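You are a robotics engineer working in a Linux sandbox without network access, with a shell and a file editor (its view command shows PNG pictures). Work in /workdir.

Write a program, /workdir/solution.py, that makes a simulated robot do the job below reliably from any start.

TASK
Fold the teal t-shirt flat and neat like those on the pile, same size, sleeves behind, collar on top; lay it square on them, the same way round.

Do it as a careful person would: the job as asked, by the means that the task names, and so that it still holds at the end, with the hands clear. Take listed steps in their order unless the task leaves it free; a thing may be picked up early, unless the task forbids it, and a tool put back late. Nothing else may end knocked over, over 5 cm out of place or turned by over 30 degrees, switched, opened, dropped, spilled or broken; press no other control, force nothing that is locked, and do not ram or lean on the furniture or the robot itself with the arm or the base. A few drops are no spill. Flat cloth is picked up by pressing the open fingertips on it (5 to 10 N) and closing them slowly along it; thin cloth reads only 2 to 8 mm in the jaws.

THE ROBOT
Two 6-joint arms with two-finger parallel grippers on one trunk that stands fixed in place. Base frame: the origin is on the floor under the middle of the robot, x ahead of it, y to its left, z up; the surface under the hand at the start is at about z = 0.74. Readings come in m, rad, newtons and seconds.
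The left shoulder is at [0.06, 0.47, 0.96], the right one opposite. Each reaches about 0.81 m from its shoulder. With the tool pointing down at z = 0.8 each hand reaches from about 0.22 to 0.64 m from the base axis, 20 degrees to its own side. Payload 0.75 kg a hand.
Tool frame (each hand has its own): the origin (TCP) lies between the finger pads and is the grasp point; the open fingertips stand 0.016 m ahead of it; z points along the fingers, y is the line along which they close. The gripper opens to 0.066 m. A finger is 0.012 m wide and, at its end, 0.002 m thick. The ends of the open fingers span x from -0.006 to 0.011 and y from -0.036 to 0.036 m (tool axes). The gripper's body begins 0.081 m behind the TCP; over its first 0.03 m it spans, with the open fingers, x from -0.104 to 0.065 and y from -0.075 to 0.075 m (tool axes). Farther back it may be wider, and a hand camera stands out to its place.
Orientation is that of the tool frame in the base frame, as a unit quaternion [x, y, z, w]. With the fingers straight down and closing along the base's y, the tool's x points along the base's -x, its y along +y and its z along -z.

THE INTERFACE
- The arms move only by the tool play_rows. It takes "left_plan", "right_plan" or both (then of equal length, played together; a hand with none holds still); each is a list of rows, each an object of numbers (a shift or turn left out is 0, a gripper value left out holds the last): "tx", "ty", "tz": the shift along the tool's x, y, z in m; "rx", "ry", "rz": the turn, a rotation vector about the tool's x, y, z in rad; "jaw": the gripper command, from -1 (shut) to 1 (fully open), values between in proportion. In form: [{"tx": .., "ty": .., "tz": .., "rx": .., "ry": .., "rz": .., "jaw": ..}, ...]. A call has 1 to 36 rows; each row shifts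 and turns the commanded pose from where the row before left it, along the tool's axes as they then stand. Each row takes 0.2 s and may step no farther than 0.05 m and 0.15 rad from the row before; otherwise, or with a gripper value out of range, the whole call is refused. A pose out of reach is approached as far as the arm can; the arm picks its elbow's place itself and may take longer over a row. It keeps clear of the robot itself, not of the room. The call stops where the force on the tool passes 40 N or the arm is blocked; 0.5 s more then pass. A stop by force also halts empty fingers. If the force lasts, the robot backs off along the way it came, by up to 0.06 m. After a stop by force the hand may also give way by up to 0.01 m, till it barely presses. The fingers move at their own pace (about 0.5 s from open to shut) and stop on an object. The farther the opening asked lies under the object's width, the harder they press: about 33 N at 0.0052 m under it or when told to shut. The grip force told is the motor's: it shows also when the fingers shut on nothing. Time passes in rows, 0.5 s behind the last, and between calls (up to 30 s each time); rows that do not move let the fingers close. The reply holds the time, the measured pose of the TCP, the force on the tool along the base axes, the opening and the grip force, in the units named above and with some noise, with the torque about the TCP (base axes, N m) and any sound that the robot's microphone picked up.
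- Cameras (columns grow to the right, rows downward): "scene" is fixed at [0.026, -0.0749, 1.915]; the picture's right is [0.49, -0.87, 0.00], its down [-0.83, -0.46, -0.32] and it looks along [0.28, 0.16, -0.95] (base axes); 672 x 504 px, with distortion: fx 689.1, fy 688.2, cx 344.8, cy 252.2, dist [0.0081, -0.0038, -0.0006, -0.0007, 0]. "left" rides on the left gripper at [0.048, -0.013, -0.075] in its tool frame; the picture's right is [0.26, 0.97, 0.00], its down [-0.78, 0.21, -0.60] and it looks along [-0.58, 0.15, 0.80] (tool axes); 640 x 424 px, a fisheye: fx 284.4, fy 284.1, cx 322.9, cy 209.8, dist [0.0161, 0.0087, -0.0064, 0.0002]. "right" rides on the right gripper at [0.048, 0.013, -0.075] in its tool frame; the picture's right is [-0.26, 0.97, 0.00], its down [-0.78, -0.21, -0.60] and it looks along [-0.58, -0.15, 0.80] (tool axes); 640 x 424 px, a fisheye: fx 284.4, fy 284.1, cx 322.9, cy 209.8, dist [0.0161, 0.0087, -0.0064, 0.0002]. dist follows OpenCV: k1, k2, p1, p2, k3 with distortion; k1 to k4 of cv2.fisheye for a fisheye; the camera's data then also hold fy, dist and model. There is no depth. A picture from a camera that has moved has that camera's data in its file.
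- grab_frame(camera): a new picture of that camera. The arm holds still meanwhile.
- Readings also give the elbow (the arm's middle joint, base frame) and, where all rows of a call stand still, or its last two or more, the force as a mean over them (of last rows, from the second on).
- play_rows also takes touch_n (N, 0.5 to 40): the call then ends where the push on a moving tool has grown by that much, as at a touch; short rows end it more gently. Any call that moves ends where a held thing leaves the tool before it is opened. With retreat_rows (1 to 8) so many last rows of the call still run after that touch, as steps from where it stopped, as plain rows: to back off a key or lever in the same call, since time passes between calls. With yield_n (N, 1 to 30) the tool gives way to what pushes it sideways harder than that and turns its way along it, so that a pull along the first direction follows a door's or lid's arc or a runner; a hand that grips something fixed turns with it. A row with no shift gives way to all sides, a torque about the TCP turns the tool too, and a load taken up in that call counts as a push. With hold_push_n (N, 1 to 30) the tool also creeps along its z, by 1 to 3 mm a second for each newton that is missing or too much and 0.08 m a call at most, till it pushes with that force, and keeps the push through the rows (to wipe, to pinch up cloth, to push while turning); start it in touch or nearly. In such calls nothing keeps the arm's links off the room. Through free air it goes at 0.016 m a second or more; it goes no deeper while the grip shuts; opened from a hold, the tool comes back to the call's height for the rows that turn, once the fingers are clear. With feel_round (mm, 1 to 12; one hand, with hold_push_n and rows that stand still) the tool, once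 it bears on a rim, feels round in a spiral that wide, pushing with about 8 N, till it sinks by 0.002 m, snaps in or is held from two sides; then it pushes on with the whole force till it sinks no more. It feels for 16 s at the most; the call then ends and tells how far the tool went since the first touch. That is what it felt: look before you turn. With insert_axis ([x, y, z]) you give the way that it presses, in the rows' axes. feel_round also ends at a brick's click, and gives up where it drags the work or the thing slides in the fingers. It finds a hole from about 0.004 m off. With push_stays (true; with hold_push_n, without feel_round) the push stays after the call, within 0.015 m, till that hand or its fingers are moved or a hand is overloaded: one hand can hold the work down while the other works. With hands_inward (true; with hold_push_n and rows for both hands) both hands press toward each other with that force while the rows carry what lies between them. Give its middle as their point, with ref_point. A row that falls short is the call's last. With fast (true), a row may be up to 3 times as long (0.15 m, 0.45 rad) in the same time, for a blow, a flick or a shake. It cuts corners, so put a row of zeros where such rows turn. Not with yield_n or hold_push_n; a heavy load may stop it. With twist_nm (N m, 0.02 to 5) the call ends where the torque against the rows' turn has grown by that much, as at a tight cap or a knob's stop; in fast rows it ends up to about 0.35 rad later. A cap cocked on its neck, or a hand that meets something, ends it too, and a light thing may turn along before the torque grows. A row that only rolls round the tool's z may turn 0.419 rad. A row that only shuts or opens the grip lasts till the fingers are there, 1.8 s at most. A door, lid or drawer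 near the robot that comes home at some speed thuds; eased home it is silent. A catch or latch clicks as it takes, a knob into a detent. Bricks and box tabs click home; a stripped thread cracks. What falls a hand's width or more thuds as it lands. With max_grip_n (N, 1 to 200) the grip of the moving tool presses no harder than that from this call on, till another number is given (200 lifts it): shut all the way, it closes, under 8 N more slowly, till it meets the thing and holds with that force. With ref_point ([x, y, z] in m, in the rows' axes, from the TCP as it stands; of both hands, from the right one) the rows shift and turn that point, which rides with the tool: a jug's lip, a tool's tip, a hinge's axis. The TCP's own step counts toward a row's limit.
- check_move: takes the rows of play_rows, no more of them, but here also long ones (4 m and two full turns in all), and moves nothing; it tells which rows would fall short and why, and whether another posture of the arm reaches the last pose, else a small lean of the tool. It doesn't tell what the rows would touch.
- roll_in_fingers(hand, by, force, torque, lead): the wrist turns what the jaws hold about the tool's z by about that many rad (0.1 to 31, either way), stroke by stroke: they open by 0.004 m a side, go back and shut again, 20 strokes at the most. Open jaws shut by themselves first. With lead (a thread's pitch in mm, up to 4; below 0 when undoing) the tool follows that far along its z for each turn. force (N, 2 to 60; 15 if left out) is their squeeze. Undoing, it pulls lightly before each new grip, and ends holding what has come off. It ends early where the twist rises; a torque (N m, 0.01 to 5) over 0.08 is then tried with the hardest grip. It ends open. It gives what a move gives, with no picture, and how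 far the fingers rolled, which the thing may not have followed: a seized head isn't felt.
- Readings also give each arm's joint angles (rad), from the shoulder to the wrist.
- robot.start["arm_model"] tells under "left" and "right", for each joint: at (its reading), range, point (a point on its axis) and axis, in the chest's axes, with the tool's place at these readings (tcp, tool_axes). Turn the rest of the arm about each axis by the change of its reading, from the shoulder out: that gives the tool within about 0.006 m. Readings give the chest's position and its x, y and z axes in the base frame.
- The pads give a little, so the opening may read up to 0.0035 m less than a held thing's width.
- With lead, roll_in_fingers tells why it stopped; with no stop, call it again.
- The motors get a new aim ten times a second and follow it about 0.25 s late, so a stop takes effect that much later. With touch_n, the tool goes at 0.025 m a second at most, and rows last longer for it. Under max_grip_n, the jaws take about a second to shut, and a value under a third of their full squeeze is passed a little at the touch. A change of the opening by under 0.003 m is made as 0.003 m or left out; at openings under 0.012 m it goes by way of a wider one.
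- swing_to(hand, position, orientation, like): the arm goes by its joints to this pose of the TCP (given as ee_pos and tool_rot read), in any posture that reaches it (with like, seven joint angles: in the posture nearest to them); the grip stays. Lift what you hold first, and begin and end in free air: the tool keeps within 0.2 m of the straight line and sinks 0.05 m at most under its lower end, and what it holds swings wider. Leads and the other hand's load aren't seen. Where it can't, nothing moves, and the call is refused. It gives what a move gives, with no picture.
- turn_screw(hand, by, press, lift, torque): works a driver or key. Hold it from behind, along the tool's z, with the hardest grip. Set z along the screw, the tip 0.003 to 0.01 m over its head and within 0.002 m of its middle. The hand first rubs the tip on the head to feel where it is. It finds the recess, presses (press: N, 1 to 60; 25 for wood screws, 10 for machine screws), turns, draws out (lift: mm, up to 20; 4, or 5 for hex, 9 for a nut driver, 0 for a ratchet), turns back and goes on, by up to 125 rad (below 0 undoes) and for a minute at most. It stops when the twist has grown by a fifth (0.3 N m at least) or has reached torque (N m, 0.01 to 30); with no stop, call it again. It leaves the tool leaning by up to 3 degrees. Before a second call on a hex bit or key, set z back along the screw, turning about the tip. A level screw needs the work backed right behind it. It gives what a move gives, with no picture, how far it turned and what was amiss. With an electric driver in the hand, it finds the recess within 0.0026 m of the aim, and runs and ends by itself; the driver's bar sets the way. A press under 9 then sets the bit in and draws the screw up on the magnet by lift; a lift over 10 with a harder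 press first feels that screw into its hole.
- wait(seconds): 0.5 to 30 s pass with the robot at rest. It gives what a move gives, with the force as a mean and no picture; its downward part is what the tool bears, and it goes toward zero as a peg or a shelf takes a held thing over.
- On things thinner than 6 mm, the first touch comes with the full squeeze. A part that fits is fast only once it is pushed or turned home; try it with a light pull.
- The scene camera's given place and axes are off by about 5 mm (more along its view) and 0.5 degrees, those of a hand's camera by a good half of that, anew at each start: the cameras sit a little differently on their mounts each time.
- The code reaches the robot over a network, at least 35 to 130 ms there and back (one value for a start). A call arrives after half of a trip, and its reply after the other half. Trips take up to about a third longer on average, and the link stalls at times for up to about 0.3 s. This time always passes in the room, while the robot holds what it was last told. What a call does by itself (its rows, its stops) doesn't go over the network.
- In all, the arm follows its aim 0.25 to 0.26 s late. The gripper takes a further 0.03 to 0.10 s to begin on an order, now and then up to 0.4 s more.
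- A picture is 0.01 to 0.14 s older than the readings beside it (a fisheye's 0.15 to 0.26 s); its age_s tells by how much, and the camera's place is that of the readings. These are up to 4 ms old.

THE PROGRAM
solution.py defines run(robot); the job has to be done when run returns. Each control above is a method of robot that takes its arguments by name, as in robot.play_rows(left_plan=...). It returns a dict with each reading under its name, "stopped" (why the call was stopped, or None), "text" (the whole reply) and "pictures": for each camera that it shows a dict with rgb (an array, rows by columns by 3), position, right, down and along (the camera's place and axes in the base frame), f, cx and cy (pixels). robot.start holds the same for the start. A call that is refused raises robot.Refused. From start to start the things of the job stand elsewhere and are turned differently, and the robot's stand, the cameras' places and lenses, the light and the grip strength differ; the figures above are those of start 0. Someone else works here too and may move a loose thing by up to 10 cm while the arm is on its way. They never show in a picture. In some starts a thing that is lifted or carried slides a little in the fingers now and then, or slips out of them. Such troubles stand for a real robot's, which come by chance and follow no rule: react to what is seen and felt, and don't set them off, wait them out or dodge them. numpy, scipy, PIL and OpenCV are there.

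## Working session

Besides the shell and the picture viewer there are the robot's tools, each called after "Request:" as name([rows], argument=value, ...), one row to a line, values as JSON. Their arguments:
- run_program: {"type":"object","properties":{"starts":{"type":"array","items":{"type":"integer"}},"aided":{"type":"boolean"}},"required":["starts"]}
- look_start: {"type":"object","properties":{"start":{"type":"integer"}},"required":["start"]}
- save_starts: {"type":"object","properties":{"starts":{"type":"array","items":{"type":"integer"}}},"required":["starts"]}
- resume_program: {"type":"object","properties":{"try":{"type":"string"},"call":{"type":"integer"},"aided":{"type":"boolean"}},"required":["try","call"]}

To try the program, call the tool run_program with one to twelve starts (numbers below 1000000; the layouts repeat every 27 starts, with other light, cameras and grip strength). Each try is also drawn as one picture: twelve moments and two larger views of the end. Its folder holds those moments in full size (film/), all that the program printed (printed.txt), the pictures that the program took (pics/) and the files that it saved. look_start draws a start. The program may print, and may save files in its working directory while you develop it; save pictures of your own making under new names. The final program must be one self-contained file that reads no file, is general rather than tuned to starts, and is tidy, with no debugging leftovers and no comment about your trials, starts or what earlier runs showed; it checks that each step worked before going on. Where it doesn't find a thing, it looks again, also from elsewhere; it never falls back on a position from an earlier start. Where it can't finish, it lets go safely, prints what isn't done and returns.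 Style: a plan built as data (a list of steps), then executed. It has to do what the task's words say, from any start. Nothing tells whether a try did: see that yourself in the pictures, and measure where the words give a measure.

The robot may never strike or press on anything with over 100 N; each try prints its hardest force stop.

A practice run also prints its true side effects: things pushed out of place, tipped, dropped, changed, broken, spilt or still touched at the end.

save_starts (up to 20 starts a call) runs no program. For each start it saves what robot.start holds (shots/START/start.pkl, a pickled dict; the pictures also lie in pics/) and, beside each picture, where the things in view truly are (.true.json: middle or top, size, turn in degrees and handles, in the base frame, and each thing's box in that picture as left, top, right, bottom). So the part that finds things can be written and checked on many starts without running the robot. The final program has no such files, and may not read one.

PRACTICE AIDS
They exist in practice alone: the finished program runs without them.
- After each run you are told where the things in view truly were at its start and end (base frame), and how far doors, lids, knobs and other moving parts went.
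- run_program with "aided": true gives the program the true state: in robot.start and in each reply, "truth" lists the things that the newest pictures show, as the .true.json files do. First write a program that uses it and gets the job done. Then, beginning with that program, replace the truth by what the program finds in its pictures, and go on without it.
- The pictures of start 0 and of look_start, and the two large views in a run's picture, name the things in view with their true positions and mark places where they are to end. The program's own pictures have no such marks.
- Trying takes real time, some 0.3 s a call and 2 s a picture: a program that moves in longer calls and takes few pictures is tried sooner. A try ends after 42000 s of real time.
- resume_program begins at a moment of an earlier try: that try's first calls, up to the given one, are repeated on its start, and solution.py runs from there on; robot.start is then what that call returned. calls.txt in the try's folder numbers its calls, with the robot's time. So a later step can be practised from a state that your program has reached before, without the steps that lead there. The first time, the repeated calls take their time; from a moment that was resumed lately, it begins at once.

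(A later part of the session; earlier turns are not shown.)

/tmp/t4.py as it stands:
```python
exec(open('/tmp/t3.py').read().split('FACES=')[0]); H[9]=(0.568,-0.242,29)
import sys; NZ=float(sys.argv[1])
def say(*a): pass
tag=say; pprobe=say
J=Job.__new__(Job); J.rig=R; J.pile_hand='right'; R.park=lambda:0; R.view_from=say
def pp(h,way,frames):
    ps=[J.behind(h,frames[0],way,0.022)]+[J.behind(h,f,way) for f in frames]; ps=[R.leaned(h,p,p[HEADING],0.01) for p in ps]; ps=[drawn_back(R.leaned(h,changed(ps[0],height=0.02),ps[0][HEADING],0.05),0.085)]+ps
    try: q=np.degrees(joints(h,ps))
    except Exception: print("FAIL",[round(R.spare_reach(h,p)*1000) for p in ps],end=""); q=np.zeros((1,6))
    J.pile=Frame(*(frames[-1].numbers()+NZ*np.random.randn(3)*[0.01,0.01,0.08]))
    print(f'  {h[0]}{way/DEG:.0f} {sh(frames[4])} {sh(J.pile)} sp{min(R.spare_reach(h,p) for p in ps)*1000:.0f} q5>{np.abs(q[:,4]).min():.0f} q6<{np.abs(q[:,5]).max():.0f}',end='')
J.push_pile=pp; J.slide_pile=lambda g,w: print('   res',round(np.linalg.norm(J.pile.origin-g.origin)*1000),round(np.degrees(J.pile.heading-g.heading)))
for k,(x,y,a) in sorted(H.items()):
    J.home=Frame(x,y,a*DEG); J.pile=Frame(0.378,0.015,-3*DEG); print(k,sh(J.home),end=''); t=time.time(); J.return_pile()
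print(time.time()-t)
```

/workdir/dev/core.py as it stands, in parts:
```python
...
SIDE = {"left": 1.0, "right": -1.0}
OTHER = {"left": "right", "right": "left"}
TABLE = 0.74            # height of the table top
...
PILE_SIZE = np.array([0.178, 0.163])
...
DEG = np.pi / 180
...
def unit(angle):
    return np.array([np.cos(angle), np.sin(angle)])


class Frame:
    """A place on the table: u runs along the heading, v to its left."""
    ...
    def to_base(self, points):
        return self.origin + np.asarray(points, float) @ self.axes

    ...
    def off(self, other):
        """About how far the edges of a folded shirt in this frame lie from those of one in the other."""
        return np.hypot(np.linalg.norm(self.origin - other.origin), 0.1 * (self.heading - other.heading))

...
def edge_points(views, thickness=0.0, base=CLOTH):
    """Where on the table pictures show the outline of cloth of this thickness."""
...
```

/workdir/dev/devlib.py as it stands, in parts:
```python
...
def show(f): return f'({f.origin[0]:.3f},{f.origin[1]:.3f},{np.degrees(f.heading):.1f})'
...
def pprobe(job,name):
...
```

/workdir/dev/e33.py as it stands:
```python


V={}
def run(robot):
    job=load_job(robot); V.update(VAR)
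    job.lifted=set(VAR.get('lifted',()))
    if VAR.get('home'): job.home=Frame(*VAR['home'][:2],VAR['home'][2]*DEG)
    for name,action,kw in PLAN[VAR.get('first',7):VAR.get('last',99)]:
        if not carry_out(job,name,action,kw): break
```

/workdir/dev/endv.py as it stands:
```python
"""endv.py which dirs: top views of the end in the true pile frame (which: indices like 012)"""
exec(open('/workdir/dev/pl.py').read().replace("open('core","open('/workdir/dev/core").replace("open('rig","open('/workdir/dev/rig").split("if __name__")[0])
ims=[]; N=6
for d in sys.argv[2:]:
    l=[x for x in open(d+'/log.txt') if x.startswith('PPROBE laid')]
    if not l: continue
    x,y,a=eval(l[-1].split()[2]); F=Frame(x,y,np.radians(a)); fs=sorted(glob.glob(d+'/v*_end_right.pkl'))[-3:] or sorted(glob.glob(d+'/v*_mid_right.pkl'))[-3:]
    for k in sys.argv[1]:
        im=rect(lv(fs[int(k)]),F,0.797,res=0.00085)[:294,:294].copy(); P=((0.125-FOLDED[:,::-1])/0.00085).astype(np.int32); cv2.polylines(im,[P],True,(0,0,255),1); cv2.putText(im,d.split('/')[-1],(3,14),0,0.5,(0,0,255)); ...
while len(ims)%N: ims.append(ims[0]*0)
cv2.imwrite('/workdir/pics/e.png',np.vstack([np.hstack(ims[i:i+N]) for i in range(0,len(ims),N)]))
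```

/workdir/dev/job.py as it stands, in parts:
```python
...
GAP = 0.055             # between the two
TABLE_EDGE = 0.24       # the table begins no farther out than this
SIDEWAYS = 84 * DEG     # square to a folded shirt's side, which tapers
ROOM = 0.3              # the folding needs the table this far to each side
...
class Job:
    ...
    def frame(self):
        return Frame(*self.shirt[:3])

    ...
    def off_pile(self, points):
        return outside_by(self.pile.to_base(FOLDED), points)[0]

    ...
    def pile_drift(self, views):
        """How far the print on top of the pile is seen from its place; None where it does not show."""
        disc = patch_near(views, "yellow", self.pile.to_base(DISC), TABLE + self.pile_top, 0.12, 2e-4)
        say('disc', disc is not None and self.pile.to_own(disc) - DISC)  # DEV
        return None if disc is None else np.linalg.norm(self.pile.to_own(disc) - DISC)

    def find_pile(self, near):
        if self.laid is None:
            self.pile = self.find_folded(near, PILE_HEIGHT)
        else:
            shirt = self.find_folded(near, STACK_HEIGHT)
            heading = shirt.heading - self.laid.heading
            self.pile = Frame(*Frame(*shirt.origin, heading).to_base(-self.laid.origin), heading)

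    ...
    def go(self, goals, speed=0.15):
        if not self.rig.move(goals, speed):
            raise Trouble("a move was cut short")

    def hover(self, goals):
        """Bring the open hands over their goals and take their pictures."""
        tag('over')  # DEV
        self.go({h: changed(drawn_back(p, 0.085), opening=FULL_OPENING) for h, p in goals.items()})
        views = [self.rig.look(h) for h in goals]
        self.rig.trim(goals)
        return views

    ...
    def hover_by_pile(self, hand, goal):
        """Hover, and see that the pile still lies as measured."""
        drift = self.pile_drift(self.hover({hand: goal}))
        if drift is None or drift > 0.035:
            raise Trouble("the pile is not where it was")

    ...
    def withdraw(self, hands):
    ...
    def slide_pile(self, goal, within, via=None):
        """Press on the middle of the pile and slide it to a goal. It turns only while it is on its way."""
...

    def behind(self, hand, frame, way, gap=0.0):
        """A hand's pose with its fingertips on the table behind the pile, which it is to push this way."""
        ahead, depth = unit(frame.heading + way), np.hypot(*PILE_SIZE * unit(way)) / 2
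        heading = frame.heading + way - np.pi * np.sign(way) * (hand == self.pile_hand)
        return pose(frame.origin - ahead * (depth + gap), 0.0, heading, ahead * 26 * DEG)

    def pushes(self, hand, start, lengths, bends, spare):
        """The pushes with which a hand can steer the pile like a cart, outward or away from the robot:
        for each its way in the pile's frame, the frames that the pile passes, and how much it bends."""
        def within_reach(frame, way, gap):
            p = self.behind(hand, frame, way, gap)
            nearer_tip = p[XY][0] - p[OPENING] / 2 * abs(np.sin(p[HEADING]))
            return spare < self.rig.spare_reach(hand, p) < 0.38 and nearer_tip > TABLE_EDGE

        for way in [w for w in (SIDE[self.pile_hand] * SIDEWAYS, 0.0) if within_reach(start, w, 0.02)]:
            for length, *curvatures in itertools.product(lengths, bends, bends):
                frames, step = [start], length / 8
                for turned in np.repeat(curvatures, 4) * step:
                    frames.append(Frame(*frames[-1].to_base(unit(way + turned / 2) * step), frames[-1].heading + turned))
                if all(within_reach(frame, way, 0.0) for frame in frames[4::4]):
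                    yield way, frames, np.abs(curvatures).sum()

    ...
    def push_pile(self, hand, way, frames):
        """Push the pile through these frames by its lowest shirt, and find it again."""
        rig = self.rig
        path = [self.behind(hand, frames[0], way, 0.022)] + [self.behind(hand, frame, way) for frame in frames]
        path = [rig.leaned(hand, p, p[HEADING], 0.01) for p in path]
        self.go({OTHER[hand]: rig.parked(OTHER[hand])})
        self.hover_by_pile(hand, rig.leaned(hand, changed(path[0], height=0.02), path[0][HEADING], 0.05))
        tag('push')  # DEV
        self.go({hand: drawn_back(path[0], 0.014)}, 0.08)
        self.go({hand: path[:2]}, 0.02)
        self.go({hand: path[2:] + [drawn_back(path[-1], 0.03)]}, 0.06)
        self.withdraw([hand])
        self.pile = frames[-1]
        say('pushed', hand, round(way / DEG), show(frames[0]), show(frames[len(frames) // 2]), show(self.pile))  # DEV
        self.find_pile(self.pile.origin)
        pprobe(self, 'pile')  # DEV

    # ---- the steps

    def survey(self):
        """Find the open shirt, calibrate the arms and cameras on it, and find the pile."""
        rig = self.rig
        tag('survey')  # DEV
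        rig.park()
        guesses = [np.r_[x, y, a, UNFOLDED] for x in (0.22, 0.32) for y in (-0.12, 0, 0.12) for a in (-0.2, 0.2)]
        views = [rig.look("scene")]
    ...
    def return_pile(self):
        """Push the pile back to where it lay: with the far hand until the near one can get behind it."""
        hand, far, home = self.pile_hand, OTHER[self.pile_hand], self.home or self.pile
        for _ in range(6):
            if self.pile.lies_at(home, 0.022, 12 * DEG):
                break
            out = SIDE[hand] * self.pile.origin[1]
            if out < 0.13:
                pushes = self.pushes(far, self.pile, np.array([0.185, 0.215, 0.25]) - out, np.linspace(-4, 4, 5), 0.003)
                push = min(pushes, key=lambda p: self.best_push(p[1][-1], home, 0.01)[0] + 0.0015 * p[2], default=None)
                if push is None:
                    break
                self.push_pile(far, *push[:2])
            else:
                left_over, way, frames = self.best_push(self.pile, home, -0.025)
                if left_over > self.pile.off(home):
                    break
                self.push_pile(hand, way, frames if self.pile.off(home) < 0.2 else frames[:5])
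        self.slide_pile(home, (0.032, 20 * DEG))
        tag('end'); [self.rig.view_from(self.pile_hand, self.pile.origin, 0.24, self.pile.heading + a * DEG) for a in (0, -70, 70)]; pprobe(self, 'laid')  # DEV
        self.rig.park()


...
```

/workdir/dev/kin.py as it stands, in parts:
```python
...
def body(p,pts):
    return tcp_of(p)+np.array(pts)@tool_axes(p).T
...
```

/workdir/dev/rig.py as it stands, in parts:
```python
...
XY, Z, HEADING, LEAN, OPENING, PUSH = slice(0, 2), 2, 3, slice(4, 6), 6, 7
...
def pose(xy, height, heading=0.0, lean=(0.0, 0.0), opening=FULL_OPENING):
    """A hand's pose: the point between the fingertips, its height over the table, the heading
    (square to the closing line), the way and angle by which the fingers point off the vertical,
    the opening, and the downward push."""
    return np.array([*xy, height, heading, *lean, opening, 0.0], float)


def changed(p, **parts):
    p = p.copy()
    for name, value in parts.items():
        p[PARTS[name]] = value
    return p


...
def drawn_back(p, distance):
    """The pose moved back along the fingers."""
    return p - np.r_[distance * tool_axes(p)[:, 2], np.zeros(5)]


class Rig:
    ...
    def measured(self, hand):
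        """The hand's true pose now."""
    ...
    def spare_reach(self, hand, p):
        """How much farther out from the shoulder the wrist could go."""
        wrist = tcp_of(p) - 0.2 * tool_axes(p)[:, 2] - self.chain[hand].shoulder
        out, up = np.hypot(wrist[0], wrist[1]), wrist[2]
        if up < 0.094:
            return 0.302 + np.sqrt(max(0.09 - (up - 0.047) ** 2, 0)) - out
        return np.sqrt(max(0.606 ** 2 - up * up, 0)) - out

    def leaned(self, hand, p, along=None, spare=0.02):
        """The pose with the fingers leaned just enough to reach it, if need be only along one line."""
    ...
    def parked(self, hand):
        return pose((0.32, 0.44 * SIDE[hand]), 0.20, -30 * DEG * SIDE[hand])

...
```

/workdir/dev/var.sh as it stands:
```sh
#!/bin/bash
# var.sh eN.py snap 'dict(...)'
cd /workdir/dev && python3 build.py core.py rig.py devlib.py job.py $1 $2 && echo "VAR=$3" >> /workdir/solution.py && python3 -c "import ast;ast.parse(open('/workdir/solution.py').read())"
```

```bash
cd /workdir/runs; for d in 057 058 059; do echo $d; grep -E '^(=====|push|folded|PPROBE|laid|disc|shove|TROUB|     \|)' ${d}_start8/log.txt | cut -c1-170; done
```

```text
057
===== put the pile back in its place 0
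disc [ 0.009 -0.015]
push     t=428/279 l xy=[0.374 0.138] h=11.5 a=[-89.   0. -26.] d=[ 0.5  0.5 -1. ] F=[-3.0, 2.4, 2.2] w=66.0 g=0
push     t=430/287 l xy=[0.374 0.108] h=1.1 a=[-89.   1. -26.] d=[ 0.4 -0.8  1.1] F=[-3.4, 2.7, 2.6] w=66.0 g=0
push     t=436/336 l xy=[ 0.404 -0.084] h=21.4 a=[-65.  11. -23.] d=[ 0.6  1.5 -5.6] F=[6.4, -11.1, -3.0] w=66.0 g=0
pushed left -84 (0.375,0.028,-5.4) (0.398,-0.075,19.0) (0.443,-0.172,19.0)
folded (0.445,-0.169,15.1)
PPROBE pile (0.442,-0.159,19.0) low(0,3,0) (65,60,10) (70,-33,15) (33,-65,10) (48,1,5) (84,1,5) (-2,1,13) top 38
disc False
TROUBLE the pile is not where it was
===== put the pile back in its place 1
folded (0.446,-0.169,15.0)
disc False
TROUBLE the pile is not where it was
===== put the pile back in its place 2
folded (0.446,-0.169,15.0)
disc False
TROUBLE the pile is not where it was
058
===== put the pile back in its place 0
disc [ 0.009 -0.015]
push     t=428/9 l xy=[0.374 0.137] h=12.5 a=[-90.   0. -26.] d=[ 0.6 -0.5 -0.1] F=[-3.2, 2.0, 1.9] w=66.0 g=0
push     t=430/18 l xy=[0.375 0.109] h=0.6 a=[-89.   1. -26.] d=[ 1.4 -0.3  0.6] F=[-3.5, 3.4, 1.2] w=66.0 g=0
push     t=436/68 l xy=[ 0.387 -0.087] h=20.9 a=[-102.   -6.  -29.] d=[ 1.5  2.4 -4.9] F=[7.9, -9.7, -3.7] w=66.0 g=0
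pushed left -84 (0.375,0.028,-5.4) (0.376,-0.079,-5.4) (0.366,-0.184,-17.5)
folded (0.374,-0.185,-20.5)
PPROBE pile (0.368,-0.173,-18.0) low(0,-8,1) (65,60,10) (70,-35,15) (33,-66,11) (48,0,5) (84,2,5) (-1,1,13) top 37
disc [-0.001 -0.017]
push     t=454/88 r xy=[ 0.248 -0.136] h=47.5 a=[-18.  24.  -8.] d=[-12.1   4.2  34.9] F=[-0.2, 1.6, 1.6] w=66.0 g=0
     | right hand out of reach, approached as far as the arm can: row 4 (row 4: the arm would meet the robot's body; short by 0.006 m and 0.0 rad)
TROUBLE a move was cut short
===== put the pile back in its place 1
push     t=455/88 r xy=[ 0.248 -0.137] h=47.4 a=[-18.  24.  -9.] d=[-0.  -1.2 -4.2] F=[0.9, 2.0, -3.9] w=66.0 g=0
push     t=456/89 r xy=[ 0.248 -0.138] h=47.6 a=[-18.  24.  -9.] d=[ 0.2 -2.  -3.9] F=[0.9, 2.7, -3.2] w=66.0 g=0
folded (0.374,-0.184,-21.3)
disc [ 0.    -0.019]
push     t=475/102 r xy=[ 0.246 -0.133] h=49.7 a=[-19.  25.  -8.] d=[-14.6   4.3  37.1] F=[-0.2, 0.9, 2.0] w=66.0 g=0
     | right hand out of reach, approached as far as the arm can: row 4 (row 4: the arm would meet the robot's body; short by 0.01 m and 0.0 rad)
TROUBLE a move was cut short
===== put the pile back in its place 2
push     t=476/102 r xy=[ 0.245 -0.135] h=49.7 a=[-19.  24.  -9.] d=[-0.6 -1.6 -4. ] F=[0.6, 0.2, -3.9] w=66.0 g=0
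push     t=477/103 r xy=[ 0.245 -0.135] h=49.8 a=[-19.  24.  -9.] d=[-0.5 -2.  -3.9] F=[0.6, -0.2, -3.3] w=66.0 g=0
folded (0.374,-0.184,-21.0)
disc [ 0.    -0.019]
push     t=496/117 r xy=[ 0.247 -0.134] h=48.1 a=[-19.  25.  -9.] d=[-13.2   3.8  35.6] F=[-0.1, 1.5, 2.2] w=66.0 g=0
     | right hand out of reach, approached as far as the arm can: row 4 (row 4: the arm would meet the robot's body; short by 0.009 m and 0.0 rad)
TROUBLE a move was cut short
059
===== put the pile back in its place 0
disc [ 0.01  -0.017]
push     t=428/9 l xy=[0.374 0.138] h=12.0 a=[-90.   0. -26.] d=[ 0.4  0.4 -0.6] F=[-3.0, 2.9, 3.0] w=66.0 g=0
push     t=430/17 l xy=[0.375 0.109] h=1.0 a=[-89.   0. -26.] d=[1.3 0.  1. ] F=[-3.5, 3.4, 1.2] w=66.0 g=0
push     t=436/65 l xy=[ 0.364 -0.088] h=21.8 a=[-102.   -5.  -25.] d=[ 1.6  1.7 -5.1] F=[6.7, -9.3, -4.0] w=66.0 g=0
pushed left -84 (0.375,0.028,-5.4) (0.365,-0.078,-17.5) (0.343,-0.182,-17.5)
folded (0.351,-0.183,-21.1)
PPROBE pile (0.345,-0.172,-18.0) low(0,-8,1) (64,59,10) (70,-35,15) (33,-66,11) (48,0,5) (84,2,5) (-2,1,13) top 37
disc False
TROUBLE the pile is not where it was
===== put the pile back in its place 1
folded (0.351,-0.183,-21.0)
disc False
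TROUBLE the pile is not where it was
===== put the pile back in its place 2
folded (0.351,-0.183,-21.2)
disc False
TROUBLE the pile is not where it was
```

```bash
cd /workdir/runs && ls 057_start8/*over*; python3 ../dev/vm.py 3 $(ls 057_start8/v*_over_*.pkl | head -2) $(ls 059_start8/v*_over_*.pkl | head -2 | tail -1)
```

```text
057_start8/v001_over_left.pkl
057_start8/v004_over_right.pkl
057_start8/v007_over_right.pkl
057_start8/v010_over_right.pkl
```

View /workdir/pics/m.png

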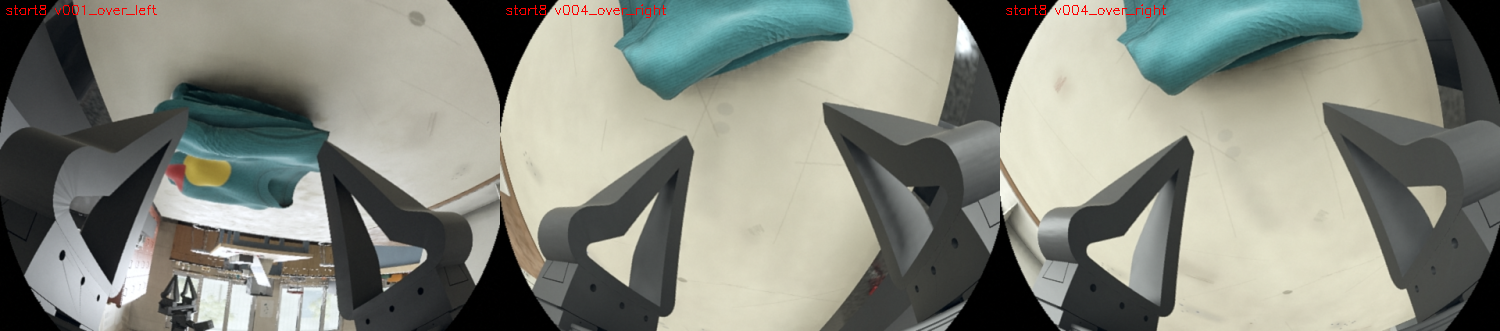

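```bash
cd /workdir/dev && python3 - <<'E'
s=open('job.py').read()
s=s.replace('''        """Hover, and see that the pile still lies as measured."""
        drift = self.pile_drift(self.hover({hand: goal}))
        if drift is None or drift > 0.035:
''','''        """Hover, and see from the print, or else from the edge, that the pile still lies as measured."""
        views = self.hover({hand: goal})
        drift, edge = self.pile_drift(views), edge_points(views, base=TABLE + self.pile_top - 0.01)
        if drift is None and len(edge) > 10:
            drift = np.median(np.abs(self.off_pile(edge)))
        say('drift', drift, len(edge))  # DEV
        if drift is None or drift > 0.035:
''')
s=s.replace('''            nearer_tip = p[XY][0] - p[OPENING] / 2 * abs(np.sin(p[HEADING]))
            return spare < self.rig.spare_reach(hand, p) < 0.38 and nearer_tip > TABLE_EDGE
''','''            body = p[XY] - 0.1 * unit(frame.heading + way)
            return spare < self.rig.spare_reach(hand, p) < 0.38 and min(p[XY][0] - 0.03, body[0]) > NEAREST_X
''')
s=s.replace("TABLE_EDGE = 0.24       # the table begins no farther out than this\n","NEAREST_X = 0.225       # low hands keep this far out, clear of the robot's body\n")
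s=s.replace("np.hypot(*PILE_SIZE * unit(way)) / 2","np.hypot(*PILE_SIZE * unit(way)) / 2 - 0.008")
s=s.replace("self.behind(hand, frames[0], way, 0.022)","self.behind(hand, frames[0], way, 0.028)").replace("within_reach(start, w, 0.02)","within_reach(start, w, 0.028)")
open('job.py','w').write(s)
E
sed -i 's/way,0.022/way,0.028/' /tmp/t4.py; python3 /tmp/t4.py 0 | cut -c1-250;  python3 /tmp/t4.py 0.5 | grep -o 'res.*' | tr '\n' ' '
```

```text
26 [9]
0 (0.454,-0.296,13)  l-84 (0.393,-0.084,8) (0.418,-0.181,8) sp13 q5>26 q6<86  r-84 (0.433,-0.239,8) (0.451,-0.297,14) sp23 q5>62 q6<50   res 3 1
1 (0.444,-0.388,-32)  l-84 (0.393,-0.084,8) (0.428,-0.177,20) sp18 q5>26 q6<86  r-84 (0.456,-0.279,-0) (0.456,-0.279,-0) sp32 q5>74 q6<52  r-84 (0.457,-0.334,-11) (0.445,-0.387,-27) sp36 q5>73 q6<46   res 1 5
2 (0.537,-0.288,-21)  l-84 (0.403,-0.081,20) (0.455,-0.166,31) sp13 q5>23 q6<86  r-84 (0.492,-0.229,17) (0.508,-0.300,-4) sp38 q5>69 q6<61  r0 (0.521,-0.301,-4) (0.533,-0.302,-4) sp247 q5>17 q6<110   res 15 17
3 (0.387,-0.222,-2)  l-84 (0.383,-0.085,-3) (0.388,-0.185,-3) sp12 q5>27 q6<86  r-84 (0.389,-0.203,-3) (0.390,-0.222,-3) sp17 q5>78 q6<37   res 3 -1
4 (0.383,-0.227,-8)  l-84 (0.383,-0.085,-3) (0.388,-0.185,-3) sp12 q5>27 q6<86  r-84 (0.389,-0.206,-7) (0.388,-0.227,-7) sp17 q5>79 q6<37   res 5 1
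5 (0.369,-0.343,22)  l-84 (0.373,-0.085,-14) (0.359,-0.184,-14) sp13 q5>27 q6<86  r-84 (0.352,-0.263,-7) (0.367,-0.341,16) sp12 q5>51 q6<40   res 3 -6
6 (0.392,-0.375,31)  l-84 (0.373,-0.085,-14) (0.359,-0.184,-14) sp13 q5>27 q6<86  r-84 (0.360,-0.280,4) (0.360,-0.280,4) sp12 q5>64 q6<35  r-84 (0.373,-0.329,14) (0.395,-0.373,28) sp108 q5>42 q6<46   res 4 -3
7 (0.403,-0.478,33)  l-84 (0.373,-0.085,-14) (0.359,-0.184,-14) sp13 q5>27 q6<86  r-84 (0.355,-0.332,-0) (0.355,-0.332,-0) sp12 q5>59 q6<33  r-84 (0.368,-0.408,7) (0.399,-0.478,29) sp142 q5>31 q6<44   res 4 -4
8 (0.386,-0.332,-16)  l-84 (0.383,-0.085,-3) (0.388,-0.185,-3) sp12 q5>27 q6<86  r-84 (0.392,-0.258,-3) (0.387,-0.332,-17) sp17 q5>69 q6<37   res 1 -1
9 (0.568,-0.242,29)  l-84 (0.403,-0.081,20) (0.463,-0.160,43) sp10 q5>23 q6<86  r-84 (0.516,-0.201,49) (0.563,-0.247,30) sp54 q5>52 q6<75   res 7 1
10 (0.412,-0.413,-11)  l-84 (0.383,-0.085,-3) (0.398,-0.184,8) sp21 q5>27 q6<86  r-84 (0.416,-0.297,-3) (0.416,-0.297,-3) sp32 q5>69 q6<44  r-84 (0.417,-0.355,-8) (0.415,-0.413,-8) sp70 q5>59 q6<40   res 3 3
11 (0.376,-0.403,2)  l-84 (0.383,-0.085,-3) (0.388,-0.185,-3) sp12 q5>27 q6<86  r-84 (0.384,-0.294,-13) (0.384,-0.294,-13) sp17 q5>72 q6<37  r-84 (0.377,-0.348,-13) (0.378,-0.403,2) sp61 q5>52 q6<38   res 2 0
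12 (0.509,-0.287,-31)  l-84 (0.403,-0.081,20) (0.447,-0.171,20) sp13 q5>23 q6<86  r-84 (0.472,-0.232,14) (0.484,-0.296,-5) sp31 q5>73 q6<56  r0 (0.497,-0.298,-5) (0.511,-0.299,-5) sp261 q5>18 q6<117   res 12 26
13 (0.508,-0.481,5)  l-84 (0.393,-0.084,8) (0.428,-0.177,20) sp18 q5>26 q6<86  r-84 (0.477,-0.326,5) (0.477,-0.326,5) sp32 q5>67 q6<52  r-84 (0.492,-0.404,5) (0.507,-0.481,5) sp73 q5>53 q6<58   res 1 0
14 (0.507,-0.236,23)  l-84 (0.403,-0.081,20) (0.455,-0.166,31) sp13 q5>23 q6<86  r-84 (0.482,-0.201,31) (0.505,-0.237,23) sp50 q5>65 q6<62   res 2 0
15 (0.449,-0.253,-8)  l-84 (0.393,-0.084,8) (0.418,-0.181,8) sp13 q5>26 q6<86  r-84 (0.428,-0.219,8) (0.434,-0.258,-3) sp23 q5>75 q6<47   res 16 5
16 (0.426,-0.334,26)  l-84 (0.383,-0.085,-3) (0.388,-0.185,-3) sp12 q5>27 q6<86  r-84 (0.397,-0.261,4) (0.425,-0.332,26) sp17 q5>48 q6<51   res 2 0
17 (0.451,-0.363,-11)  l-84 (0.393,-0.084,8) (0.418,-0.181,8) sp13 q5>26 q6<86  r-84 (0.441,-0.270,8) (0.450,-0.362,-9) sp23 q5>68 q6<47   res 1 2
18 (0.328,-0.321,7)  l-84 (0.363,-0.083,-26) (0.339,-0.180,-14) sp23 q5>27 q6<86  r-84 (0.329,-0.250,-14) (0.331,-0.320,6) sp20 q5>57 q6<32   res 3 -1
19 (0.351,-0.272,4)  l-84 (0.373,-0.085,-14) (0.359,-0.184,-14) sp13 q5>27 q6<86  r-84 (0.354,-0.228,-10) (0.355,-0.272,2) sp12 q5>66 q6<33   res 4 -2
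20 (0.366,-0.314,2)  l-84 (0.373,-0.085,-14) (0.359,-0.184,-14) sp13 q5>27 q6<86  r-84 (0.356,-0.249,-2) (0.364,-0.314,4) sp12 q5>60 q6<36   res 2 2
21 (0.457,-0.418,-27)  l-84 (0.403,-0.081,20) (0.447,-0.171,20) sp13 q5>23 q6<86  r-84 (0.476,-0.290,-4) (0.476,-0.290,-4) sp31 q5>77 q6<56  r-84 (0.472,-0.355,-16) (0.454,-0.417,-28) sp30 q5>74 q6<47   res 3 -1
22 (0.404,-0.407,40)  l-84 (0.358,-0.097,-29) (0.338,-0.210,-3) sp16 q5>27 q6<86  r-84 (0.352,-0.313,7) (0.352,-0.313,7) sp40 q5>58 q6<35  r-84 (0.371,-0.363,22) (0.403,-0.406,38) sp147 q5>33 q6<46   res 1 -2
23 (0.351,-0.440,17)  l-84 (0.373,-0.085,-14) (0.359,-0.184,-14) sp13 q5>27 q6<86  r-84 (0.340,-0.310,-14) (0.340,-0.310,-14) sp12 q5>67 q6<26  r-84 (0.337,-0.375,-2) (0.352,-0.438,17) sp100 q5>39 q6<37   res 2 0
24 (0.421,-0.265,9)  l-84 (0.383,-0.085,-3) (0.398,-0.184,8) sp21 q5>27 q6<86  r-84 (0.409,-0.224,8) (0.419,-0.265,8) sp32 q5>67 q6<44   res 2 -1
25 (0.432,-0.287,20)  l-84 (0.383,-0.085,-3) (0.398,-0.184,8) sp21 q5>27 q6<86  r-84 (0.412,-0.236,8) (0.430,-0.287,19) sp32 q5>59 q6<49   res 2 -1
26 (0.340,-0.521,-10)  l-84 (0.383,-0.085,-3) (0.388,-0.185,-3) sp12 q5>27 q6<86  r-84 (0.373,-0.353,-19) (0.373,-0.353,-19) sp17 q5>67 q6<37  r-84 (0.354,-0.437,-19) (0.340,-0.521,-11) sp98 q5>44 q6<35   res 0 -1
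0.6292698383331299
res 6 0 res 11 7 res 8 24 res 13 2 res 21 8 res 6 -4 res 10 1 res 11 -3 res 8 -1 res 14 2 res 1 1 res 10 -4 res 21 27 res 7 2 res 17 5 res 10 6 res 7 -2 res 2 -7 res 8 -6 res 5 -1 res 4 -7 res 5 1 res 10 -7 res 10 3 res 14 3 res 7 -2 res 12 9 
```

```bash
cd /workdir/dev && python3 - <<'E'
s=open('job.py').read()
a=s.index("    def behind(self, hand"); b=s.index("    # ---- the steps")
s=s[:a]+'''    def behind(self, hand, frame, gap=0.0, aside=0.0):
        """A hand's pose with its fingertips on the table at the side of the pile, to push it outward."""
        facing = Frame(*frame.origin, frame.heading + SIDE[self.pile_hand] * SIDEWAYS)
        return pose(facing.to_base((-PUSH_DEPTH - gap, aside)), 0.0,
                    facing.heading - np.pi * SIDE[hand] * (hand == self.pile_hand), facing.axes[0] * 26 * DEG)

    def pushes(self, hand, start, lengths, bends, spare):
        """The pushes with which a hand can steer the pile outward like a cart, each in two arcs:
        the frames that the pile passes, and a cost for the bends."""
        if self.rig.spare_reach(hand, self.behind(hand, start, 0.028)) < spare:
            return
        for length, *arcs in itertools.product(lengths, bends, bends):
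            frames, step = [start], length / 8
            for turned in np.repeat(arcs, 4) * step:
                ahead = unit(SIDE[self.pile_hand] * SIDEWAYS + turned / 2) * step
                frames.append(Frame(*frames[-1].to_base(ahead), frames[-1].heading + turned))
            if self.rig.spare_reach(hand, self.behind(hand, frames[-1])) > spare:
                yield frames, 0.0013 * (abs(arcs[0] + arcs[1]) / 2 + abs(arcs[0] - arcs[1]))

    def best_push(self, start, goal, spare):
        """How far from a goal the best push of the pile's own hand leaves it, and the frames of that push."""
        lengths = np.linalg.norm(goal.origin - start.origin) * np.array([0.85, 1.02])
        pushes = self.pushes(self.pile_hand, start, lengths, np.linspace(-7, 7, 9), spare)
        return min(((frames[-1].off(goal) + cost, frames) for frames, cost in pushes),
                   key=lambda push: push[0], default=(np.inf, None))

    def push_pile(self, hand, frames):
        """Push the pile through these frames by its lowest shirt, off centre as a bend needs, and find it again."""
        rig, start, end = self.rig, frames[0], frames[-1]
        aside = -0.003 * (end.heading - start.heading) / np.linalg.norm(end.origin - start.origin)
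        path = [self.behind(hand, start, 0.028, aside)] + [self.behind(hand, frame, 0.0, aside) for frame in frames]
        path = [rig.leaned(hand, p, p[HEADING], 0.01) for p in path]
        self.go({OTHER[hand]: rig.parked(OTHER[hand])})
        self.hover_by_pile(hand, rig.leaned(hand, changed(path[0], height=0.02), path[0][HEADING], 0.05))
        tag('push')  # DEV
        self.go({hand: drawn_back(path[0], 0.014)}, 0.08)
        self.go({hand: path[:2]}, 0.02)
        self.go({hand: path[2:] + [changed(path[-1], xy=path[-1][XY] - 0.04 * path[-1][LEAN], height=0.02)]}, 0.06)
        self.withdraw([hand])
        self.pile = end
        say('pushed', hand, show(frames[0]), show(frames[len(frames) // 2]), show(self.pile))  # DEV
        self.find_pile(end.origin)
        pprobe(self, 'pile')  # DEV

'''+s[b:]
a=s.index("            out = SIDE[hand] * self.pile.origin[1]"); b=s.index("        tag('end');")
s=s[:a]+'''            out = SIDE[hand] * self.pile.origin[1]
            if out < 0.13:
                pushes = self.pushes(far, self.pile, np.array([0.19, 0.22, 0.25]) - out, np.linspace(-5, 5, 7), 0.0)
                left_over, frames = min(((self.best_push(f[-1], home, 0.01)[0] + cost, f) for f, cost in pushes),
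                                        key=lambda push: push[0], default=(np.inf, None))
            else:
                left_over, frames = self.best_push(self.pile, home, -0.025)
            if left_over > self.pile.off(home):
                break
            self.push_pile(far if out < 0.13 else hand, frames[:5] if out >= 0.13 and self.pile.off(home) > 0.2 else frames)
        self.slide_pile(home, (0.034, 22 * DEG))
'''+s[b:]
s=s.replace("NEAREST_X = 0.225       # low hands keep this far out, clear of the robot's body\n","PUSH_DEPTH = 0.073      # from the pile's middle to fingertips that push its side\n")
open('job.py','w').write(s)
t=open('/tmp/t4.py').read().replace("def pp(h,way,frames):","def pp(h,frames):\n    a=-0.003*(frames[-1].heading-frames[0].heading)/np.linalg.norm(frames[-1].origin-frames[0].origin)").replace("way,0.028","0.028,a").replace("f,way)","f,0,a)").replace("{way/DEG:.0f}","")
open('/tmp/t4.py','w').write(t)
E
python3 /tmp/t4.py 0 | cut -c1-250;  python3 /tmp/t4.py 0.7 | grep -oE 'res.*|FAIL' | tr '\n' ' '
```

```text
26 [9]
0 (0.454,-0.296,13)  l (0.392,-0.086,7) (0.415,-0.186,7) sp13 q5>27 q6<86  r (0.431,-0.243,13) (0.450,-0.300,13) sp28 q5>62 q6<49   res 6 0
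1 (0.444,-0.388,-32)  l (0.401,-0.085,17) (0.440,-0.179,17) sp13 q5>23 q6<86  r (0.462,-0.283,-5) (0.462,-0.283,-5) sp24 q5>79 q6<56  r (0.458,-0.337,-16) (0.441,-0.389,-32) sp32 q5>78 q6<47   res 3 0
2 (0.537,-0.288,-21)  l (0.409,-0.082,26) (0.471,-0.163,36) sp11 q5>20 q6<86  r (0.508,-0.224,14) (0.516,-0.295,-14) sp11 q5>69 q6<68   res 23 7
3 (0.387,-0.222,-2)  l (0.383,-0.087,-3) (0.389,-0.190,-3) sp11 q5>27 q6<86  r (0.390,-0.206,-3) (0.390,-0.223,-3) sp21 q5>78 q6<37   res 4 -1
4 (0.383,-0.227,-8)  l (0.383,-0.087,-3) (0.389,-0.190,-3) sp11 q5>27 q6<86  r (0.389,-0.209,-5) (0.389,-0.228,-7) sp18 q5>80 q6<37   res 7 1
5 (0.369,-0.343,22)  l (0.366,-0.086,-23) (0.345,-0.187,-13) sp15 q5>27 q6<85  r (0.347,-0.267,3) (0.371,-0.344,20) sp28 q5>48 q6<40   res 2 -2
6 (0.392,-0.375,31)  l (0.366,-0.086,-23) (0.345,-0.187,-13) sp15 q5>27 q6<85  r (0.351,-0.285,7) (0.351,-0.285,7) sp28 q5>61 q6<34  r (0.366,-0.333,17) (0.392,-0.376,32) sp134 q5>38 q6<44   res 1 1
7 (0.403,-0.478,33)  l (0.366,-0.086,-23) (0.345,-0.187,-13) sp15 q5>27 q6<85  r (0.347,-0.338,2) (0.347,-0.338,2) sp26 q5>57 q6<33  r (0.369,-0.411,18) (0.409,-0.477,33) sp166 q5>28 q6<43   res 6 0
8 (0.386,-0.332,-16)  l (0.383,-0.087,-3) (0.389,-0.190,-3) sp11 q5>27 q6<86  r (0.393,-0.262,-3) (0.387,-0.334,-18) sp18 q5>70 q6<37   res 3 -2
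9 (0.568,-0.242,29)  l (0.409,-0.082,26) (0.471,-0.163,36) sp11 q5>20 q6<86  r (0.521,-0.202,55) (0.568,-0.244,30) sp44 q5>47 q6<79   res 2 1
10 (0.412,-0.413,-11)  l (0.383,-0.087,-3) (0.389,-0.190,-3) sp11 q5>27 q6<86  r (0.406,-0.303,8) (0.406,-0.303,8) sp24 q5>61 q6<41  r (0.415,-0.358,-3) (0.412,-0.414,-14) sp106 q5>62 q6<45   res 2 -3
11 (0.376,-0.403,2)  l (0.383,-0.087,-3) (0.389,-0.190,-3) sp11 q5>27 q6<86  r (0.384,-0.298,-14) (0.384,-0.298,-14) sp18 q5>72 q6<37  r (0.379,-0.352,-9) (0.382,-0.405,2) sp68 q5>51 q6<38   res 6 0
12 (0.509,-0.287,-31)  l (0.401,-0.085,17) (0.455,-0.171,36) sp12 q5>23 q6<86  r (0.487,-0.227,10) (0.490,-0.292,-16) sp10 q5>67 q6<65   res 20 15
13 (0.508,-0.481,5)  l (0.383,-0.087,-3) (0.397,-0.189,7) sp16 q5>27 q6<86  r (0.454,-0.337,23) (0.454,-0.337,23) sp31 q5>51 q6<53  r (0.487,-0.408,15) (0.510,-0.483,7) sp150 q5>52 q6<60   res 3 2
14 (0.507,-0.236,23)  l (0.401,-0.085,17) (0.455,-0.171,36) sp12 q5>23 q6<86  r (0.483,-0.203,32) (0.506,-0.239,23) sp62 q5>65 q6<63   res 3 0
15 (0.449,-0.253,-8)  l (0.401,-0.085,17) (0.440,-0.179,17) sp13 q5>23 q6<86  r (0.451,-0.215,5) (0.455,-0.253,-6) sp19 q5>80 q6<57   res 6 2
16 (0.426,-0.334,26)  l (0.383,-0.087,-3) (0.389,-0.190,-3) sp11 q5>27 q6<86  r (0.398,-0.265,5) (0.426,-0.335,27) sp28 q5>46 q6<50   res 1 1
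17 (0.451,-0.363,-11)  l (0.392,-0.086,7) (0.423,-0.184,17) sp13 q5>26 q6<86  r (0.452,-0.272,7) (0.458,-0.364,-11) sp36 q5>71 q6<52   res 7 0
18 (0.328,-0.321,7)  l (0.366,-0.086,-23) (0.337,-0.185,-23) sp12 q5>27 q6<85  r (0.325,-0.253,-9) (0.330,-0.323,5) sp19 q5>56 q6<31   res 3 -2
19 (0.351,-0.272,4)  l (0.361,-0.101,-25) (0.345,-0.216,-3) sp11 q5>27 q6<86  r (0.347,-0.245,-0) (0.350,-0.273,3) sp46 q5>64 q6<33   res 1 -1
20 (0.366,-0.314,2)  l (0.375,-0.087,-13) (0.363,-0.189,-13) sp10 q5>27 q6<85  r (0.359,-0.253,-6) (0.362,-0.316,-0) sp20 q5>61 q6<33   res 5 -2
21 (0.457,-0.418,-27)  l (0.392,-0.086,7) (0.431,-0.181,26) sp12 q5>26 q6<86  r (0.473,-0.294,2) (0.473,-0.294,2) sp47 q5>70 q6<56  r (0.475,-0.358,-11) (0.462,-0.420,-24) sp36 q5>73 q6<50   res 6 3
22 (0.404,-0.407,40)  l (0.361,-0.101,-25) (0.345,-0.216,-3) sp11 q5>27 q6<86  r (0.359,-0.317,7) (0.359,-0.317,7) sp46 q5>57 q6<36  r (0.377,-0.365,23) (0.408,-0.406,38) sp160 q5>32 q6<45   res 4 -2
23 (0.351,-0.440,17)  l (0.357,-0.084,-32) (0.320,-0.180,-23) sp13 q5>27 q6<85  r (0.313,-0.312,4) (0.313,-0.312,4) sp24 q5>57 q6<29  r (0.329,-0.378,11) (0.353,-0.442,18) sp163 q5>38 q6<36   res 3 1
24 (0.421,-0.265,9)  l (0.383,-0.087,-3) (0.397,-0.189,7) sp16 q5>27 q6<86  r (0.406,-0.228,7) (0.415,-0.268,7) sp33 q5>68 q6<43   res 6 -2
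25 (0.432,-0.287,20)  l (0.383,-0.087,-3) (0.397,-0.189,7) sp16 q5>27 q6<86  r (0.412,-0.240,12) (0.430,-0.290,17) sp31 q5>59 q6<48   res 3 -3
26 (0.340,-0.521,-10)  l (0.383,-0.087,-3) (0.397,-0.189,7) sp16 q5>27 q6<86  r (0.384,-0.358,-28) (0.384,-0.358,-28) sp30 q5>71 q6<44  r (0.359,-0.440,-19) (0.345,-0.525,-10) sp78 q5>44 q6<35   res 7 0
0.9805114269256592
res 12 -3 res 16 3 res 27 7 res 8 -1 res 25 10 res 8 -4 res 17 -7 res 15 2 res 9 5 res 7 6 res 8 -3 res 18 -4 res 22 12 res 11 9 res 6 4 res 10 2 res 14 -2 res 20 1 res 2 -1 res 11 -1 res 9 0 res 7 1 res 19 -9 res 23 -4 res 15 7 res 3 -5 res 11 1 
```

```bash
cd /workdir/dev && ./var.sh e33.py ../runs/055_start8/snap_check_stack.pkl "dict(home=(0.444,-0.388,-32),first=9)"
```

```text
(no output)
```

Request:
resume_program(try="055_start8", call=291, aided=true)

```text
start 8: the program ran to its end; ended at 511 s after 57 calls; force stops 0; side effects: club pile was pushed out of place; picture: runs/060_start8/film.png
truly, at the start (base frame, m): teal t-shirt middle [0.388, 0.059, 0.742], its own corners (two of the hem, then the upper outer ends) [[0.201, -0.069, 0.742], [0.211, 0.2, 0.745], [0.483, 0.265, 0.743], [0.468, -0.153, 0.743]], the middle of its top edge [0.548, 0.053, 0.742], 100% lying open; folded teal t-shirt middle [0.386, -0.332, 0.77], turned -106.0 degrees; folded teal t-shirt middle [0.381, -0.347, 0.75], turned -109.0 degrees
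truly, at the end (base frame, m): teal t-shirt middle [0.437, -0.391, 0.793], its own corners (two of the hem, then the upper outer ends) [[0.524, -0.377, 0.79], [0.48, -0.459, 0.795], [0.432, -0.467, 0.791], [0.479, -0.417, 0.785]], the middle of its top edge [0.511, -0.436, 0.785], 31% lying open; folded teal t-shirt middle [0.438, -0.393, 0.77], turned -121.0 degrees; folded teal t-shirt middle [0.434, -0.395, 0.75], turned -119.0 degrees
```

```bash
cd /workdir/dev && ./var.sh e33.py ../runs/055_start8/snap_check_stack.pkl "dict(home=(0.509,-0.287,-31),first=9)"
```

```text
(no output)
```

Request:
resume_program(try="055_start8", call=291, aided=true)

```text
start 8: the program ran to its end; ended at 489 s after 42 calls; force stops 0; side effects: club pile was pushed out of place; picture: runs/061_start8/film.png
truly, at the start (base frame, m): teal t-shirt middle [0.388, 0.059, 0.742], its own corners (two of the hem, then the upper outer ends) [[0.201, -0.069, 0.742], [0.211, 0.2, 0.745], [0.483, 0.265, 0.743], [0.468, -0.153, 0.743]], the middle of its top edge [0.548, 0.053, 0.742], 100% lying open; folded teal t-shirt middle [0.386, -0.332, 0.77], turned -106.0 degrees; folded teal t-shirt middle [0.381, -0.347, 0.75], turned -109.0 degrees
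truly, at the end (base frame, m): teal t-shirt middle [0.489, -0.295, 0.793], its own corners (two of the hem, then the upper outer ends) [[0.569, -0.255, 0.79], [0.551, -0.347, 0.795], [0.507, -0.368, 0.791], [0.538, -0.307, 0.785]], the middle of its top edge [0.573, -0.315, 0.785], 30% lying open; folded teal t-shirt middle [0.491, -0.296, 0.77], turned -104.0 degrees; folded teal t-shirt middle [0.487, -0.305, 0.75], turned -102.0 degrees
```

```bash
cd /workdir/dev && ./var.sh e33.py ../runs/055_start8/snap_check_stack.pkl "dict(home=(0.404,-0.407,40),first=9)"
```

```text
(no output)
```

Request:
resume_program(try="055_start8", call=291, aided=true)

```text
start 8: the program ran to its end; ended at 513 s after 57 calls; force stops 0; side effects: club pile was pushed out of place; picture: runs/062_start8/film.png
truly, at the start (base frame, m): teal t-shirt middle [0.388, 0.059, 0.742], its own corners (two of the hem, then the upper outer ends) [[0.201, -0.069, 0.742], [0.211, 0.2, 0.745], [0.483, 0.265, 0.743], [0.468, -0.153, 0.743]], the middle of its top edge [0.548, 0.053, 0.742], 100% lying open; folded teal t-shirt middle [0.386, -0.332, 0.77], turned -106.0 degrees; folded teal t-shirt middle [0.381, -0.347, 0.75], turned -109.0 degrees
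truly, at the end (base frame, m): teal t-shirt middle [0.405, -0.42, 0.793], its own corners (two of the hem, then the upper outer ends) [[0.418, -0.332, 0.79], [0.483, -0.399, 0.796], [0.475, -0.448, 0.79], [0.443, -0.388, 0.785]], the middle of its top edge [0.47, -0.364, 0.785], 31% lying open; folded teal t-shirt middle [0.407, -0.42, 0.77], turned -49.0 degrees; folded teal t-shirt middle [0.403, -0.423, 0.75], turned -47.0 degrees
```

```bash
cd /workdir/runs; for d in 060 061 062; do echo $d; grep -E '^(=====|push|folded|PPROBE|laid|drift|shove|TROUB|     \|)' ${d}_start8/log.txt | cut -c1-170; done
```

```text
060
===== put the pile back in its place 0
drift 0.017888543819998298 95
push     t=428/9 l xy=[0.37  0.135] h=12.4 a=[-90.   0. -26.] d=[ 1.5 -0.1 -0.2] F=[-3.1, 2.0, 1.9] w=66.0 g=0
push     t=430/19 l xy=[0.372 0.102] h=-0.4 a=[-89.   0. -26.] d=[ 2.7  1.7 -0.4] F=[-3.4, 3.9, 1.2] w=66.0 g=0
push     t=436/61 l xy=[ 0.4   -0.094] h=13.7 a=[-69.  10. -23.] d=[ 2.4  2.5 -6.3] F=[7.1, -10.6, -3.6] w=66.0 g=0
pushed left (0.375,0.028,-5.4) (0.395,-0.079,15.4) (0.435,-0.180,15.4)
folded (0.439,-0.187,10.4)
PPROBE pile (0.435,-0.177,15.0) low(-1,3,1) (65,59,10) (70,-34,16) (33,-65,10) (48,1,5) (84,1,5) (-1,1,13) top 38
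drift 0.008569357170257608 101
push     t=454/73 r xy=[ 0.405 -0.079] h=13.0 a=[108.   8. -25.] d=[ 1.8 -1.1  0.4] F=[-6.3, -10.2, 2.4] w=66.0 g=0
push     t=457/85 r xy=[ 0.415 -0.111] h=-1.0 a=[109.   8. -25.] d=[ 0.6 -0.1 -1. ] F=[6.4, 9.4, -3.8] w=66.0 g=0
push     t=460/109 r xy=[ 0.45  -0.192] h=20.4 a=[ 98.   3. -26.] d=[1.1 0.5 0.4] F=[-1.1, -0.2, -2.9] w=66.0 g=0
pushed right (0.432,-0.181,12.6) (0.447,-0.232,7.3) (0.457,-0.284,2.0)
folded (0.466,-0.299,-3.9)
PPROBE pile (0.462,-0.288,1.0) low(0,0,1) (66,58,10) (70,-34,15) (32,-66,11) (48,1,5) (85,1,5) (-1,1,13) top 38
drift 0.009237596327163816 80
push     t=477/123 r xy=[ 0.472 -0.186] h=15.3 a=[ 94.   2. -26.] d=[ 3.4 -2.4  2.7] F=[1.3, 2.0, 2.1] w=66.0 g=0
push     t=480/143 r xy=[ 0.473 -0.219] h=1.7 a=[ 94.   2. -26.] d=[ 1.7 -1.6  1.7] F=[6.7, 6.3, -4.3] w=66.0 g=0
push     t=484/176 r xy=[ 0.498 -0.315] h=23.1 a=[ 64. -11. -23.] d=[ 1.9 -1.5  3.1] F=[-6.5, -3.7, 1.3] w=66.0 g=0
pushed right (0.461,-0.292,-1.8) (0.458,-0.341,-16.7) (0.442,-0.389,-31.7)
folded (0.440,-0.407,-35.0)
PPROBE pile (0.438,-0.393,-31.0) low(-2,-3,2) (65,58,10) (69,-34,15) (32,-66,11) (47,0,5) (84,0,5) (-1,1,13) top 37
PPROBE laid (0.438,-0.393,-31.0) low(-2,-3,2) (65,58,10) (69,-34,15) (32,-66,11) (47,0,5) (84,0,5) (-1,1,13) top 37
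061
===== put the pile back in its place 0
drift 0.018788294228055915 97
push     t=428/8 l xy=[0.366 0.135] h=12.4 a=[-89.   1. -26.] d=[ 2.7  0.7 -0.2] F=[-2.8, 2.9, 3.0] w=66.0 g=0
push     t=430/18 l xy=[0.367 0.102] h=0.9 a=[-89.   1. -26.] d=[3.3 1.9 0.9] F=[-3.5, 3.9, 2.0] w=66.0 g=0
push     t=436/60 l xy=[ 0.386 -0.105] h=13.2 a=[-47.  20. -21.] d=[ 4.1  3.6 -6.8] F=[5.6, -11.1, -2.9] w=66.0 g=0
pushed left (0.375,0.028,-5.4) (0.395,-0.079,15.4) (0.452,-0.171,36.2)
folded (0.459,-0.175,35.3)
PPROBE pile (0.455,-0.167,36.0) low(-5,-2,0) (66,59,10) (69,-34,16) (32,-65,10) (47,1,5) (84,1,5) (-1,1,13) top 38
drift 0.011188122107370599 94
push     t=454/72 r xy=[ 0.395 -0.08 ] h=13.6 a=[133.  18. -19.] d=[ 2.4 -0.4  1. ] F=[0.5, 1.9, 1.3] w=66.0 g=0
push     t=457/81 r xy=[ 0.414 -0.102] h=-1.7 a=[133.  18. -19.] d=[-1.5  2.6 -1.7] F=[4.5, 8.1, -3.4] w=66.0 g=0
push     t=462/112 r xy=[ 0.523 -0.208] h=19.0 a=[ 81.  -4. -24.] d=[-0.3  0.5 -1. ] F=[-9.8, -7.9, 1.6] w=66.0 g=0
pushed right (0.450,-0.172,37.5) (0.483,-0.229,11.2) (0.488,-0.294,-15.2)
folded (0.496,-0.309,-17.3)
PPROBE pile (0.491,-0.296,-14.0) low(-1,-9,2) (65,58,10) (70,-34,15) (32,-65,11) (48,0,5) (84,1,5) (-2,0,13) top 37
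PPROBE laid (0.491,-0.296,-14.0) low(-1,-9,2) (65,58,10) (70,-34,15) (32,-65,11) (48,0,5) (84,1,5) (-2,0,13) top 37
062
===== put the pile back in its place 0
drift 0.019697715603592184 99
push     t=428/8 l xy=[0.375 0.135] h=11.6 a=[-90.   0. -26.] d=[ 1.   0.3 -1. ] F=[-2.8, 2.5, 2.6] w=66.0 g=0
push     t=430/18 l xy=[0.376 0.103] h=-1.0 a=[-89.   0. -26.] d=[ 1.8  2.6 -1. ] F=[-4.2, 4.3, 3.6] w=66.0 g=0
push     t=436/63 l xy=[ 0.328 -0.12 ] h=13.0 a=[-89.   0. -25.] d=[ 2.1  2.6 -7. ] F=[5.9, -11.1, -3.3] w=66.0 g=0
pushed left (0.375,0.028,-5.4) (0.351,-0.093,-29.0) (0.327,-0.214,-5.4)
folded (0.335,-0.220,-10.1)
PPROBE pile (0.329,-0.210,-6.0) low(-2,-4,1) (65,59,10) (70,-34,15) (32,-66,10) (47,0,5) (84,0,5) (-2,1,13) top 37
drift 0.007826708701347223 55
push     t=454/79 r xy=[ 0.323 -0.105] h=13.1 a=[ 88.  -1. -26.] d=[-0.5 -0.8  0.5] F=[1.3, 1.8, 2.3] w=66.0 g=0
push     t=457/90 r xy=[ 0.322 -0.138] h=-0.5 a=[ 88.  -1. -26.] d=[-0.6  0.3 -0.5] F=[3.3, 7.6, -4.3] w=66.0 g=0
push     t=460/117 r xy=[ 0.307 -0.234] h=19.0 a=[109.   9. -25.] d=[ 0.5 -0.1 -1. ] F=[-0.3, -0.5, -3.7] w=66.0 g=0
pushed right (0.331,-0.212,-7.9) (0.334,-0.265,2.7) (0.347,-0.316,13.4)
folded (0.349,-0.333,5.5)
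PPROBE pile (0.346,-0.324,11.0) low(-1,4,1) (66,58,10) (70,-35,16) (31,-66,10) (47,0,5) (84,0,5) (-1,1,13) top 38
drift 0.009387980452219127 61
push     t=478/130 r xy=[ 0.301 -0.229] h=14.3 a=[104.   6. -25.] d=[ 2.3 -1.3  1.7] F=[0.4, 2.0, 2.0] w=66.0 g=0
push     t=480/141 r xy=[ 0.309 -0.261] h=-0.3 a=[104.   6. -25.] d=[ 1.5 -0.2 -0.3] F=[2.1, 4.3, -3.1] w=66.0 g=0
push     t=485/171 r xy=[ 0.317 -0.368] h=18.4 a=[140.  20. -17.] d=[ 0.7 -0.4 -1.6] F=[2.8, 2.0, -4.1] w=66.0 g=0
pushed right (0.343,-0.327,7.7) (0.363,-0.374,28.3) (0.398,-0.412,43.8)
folded (0.404,-0.422,43.8)
PPROBE pile (0.407,-0.420,41.0) low(-4,0,2) (66,59,10) (71,-34,16) (32,-65,10) (48,0,5) (84,0,5) (-1,1,13) top 38
PPROBE laid (0.407,-0.420,41.0) low(-4,0,2) (66,59,10) (71,-34,16) (32,-65,10) (48,0,5) (84,0,5) (-1,1,13) top 38
```

```bash
cd /workdir/runs && python3 ../dev/endv.py 012 060_start8 061_start8 062_start8 055_start8 && python3 -c "
import cv2
im=cv2.imread('/workdir/pics/e.png'); print(im.shape)"
```

```text
(588, 1764, 3)
```

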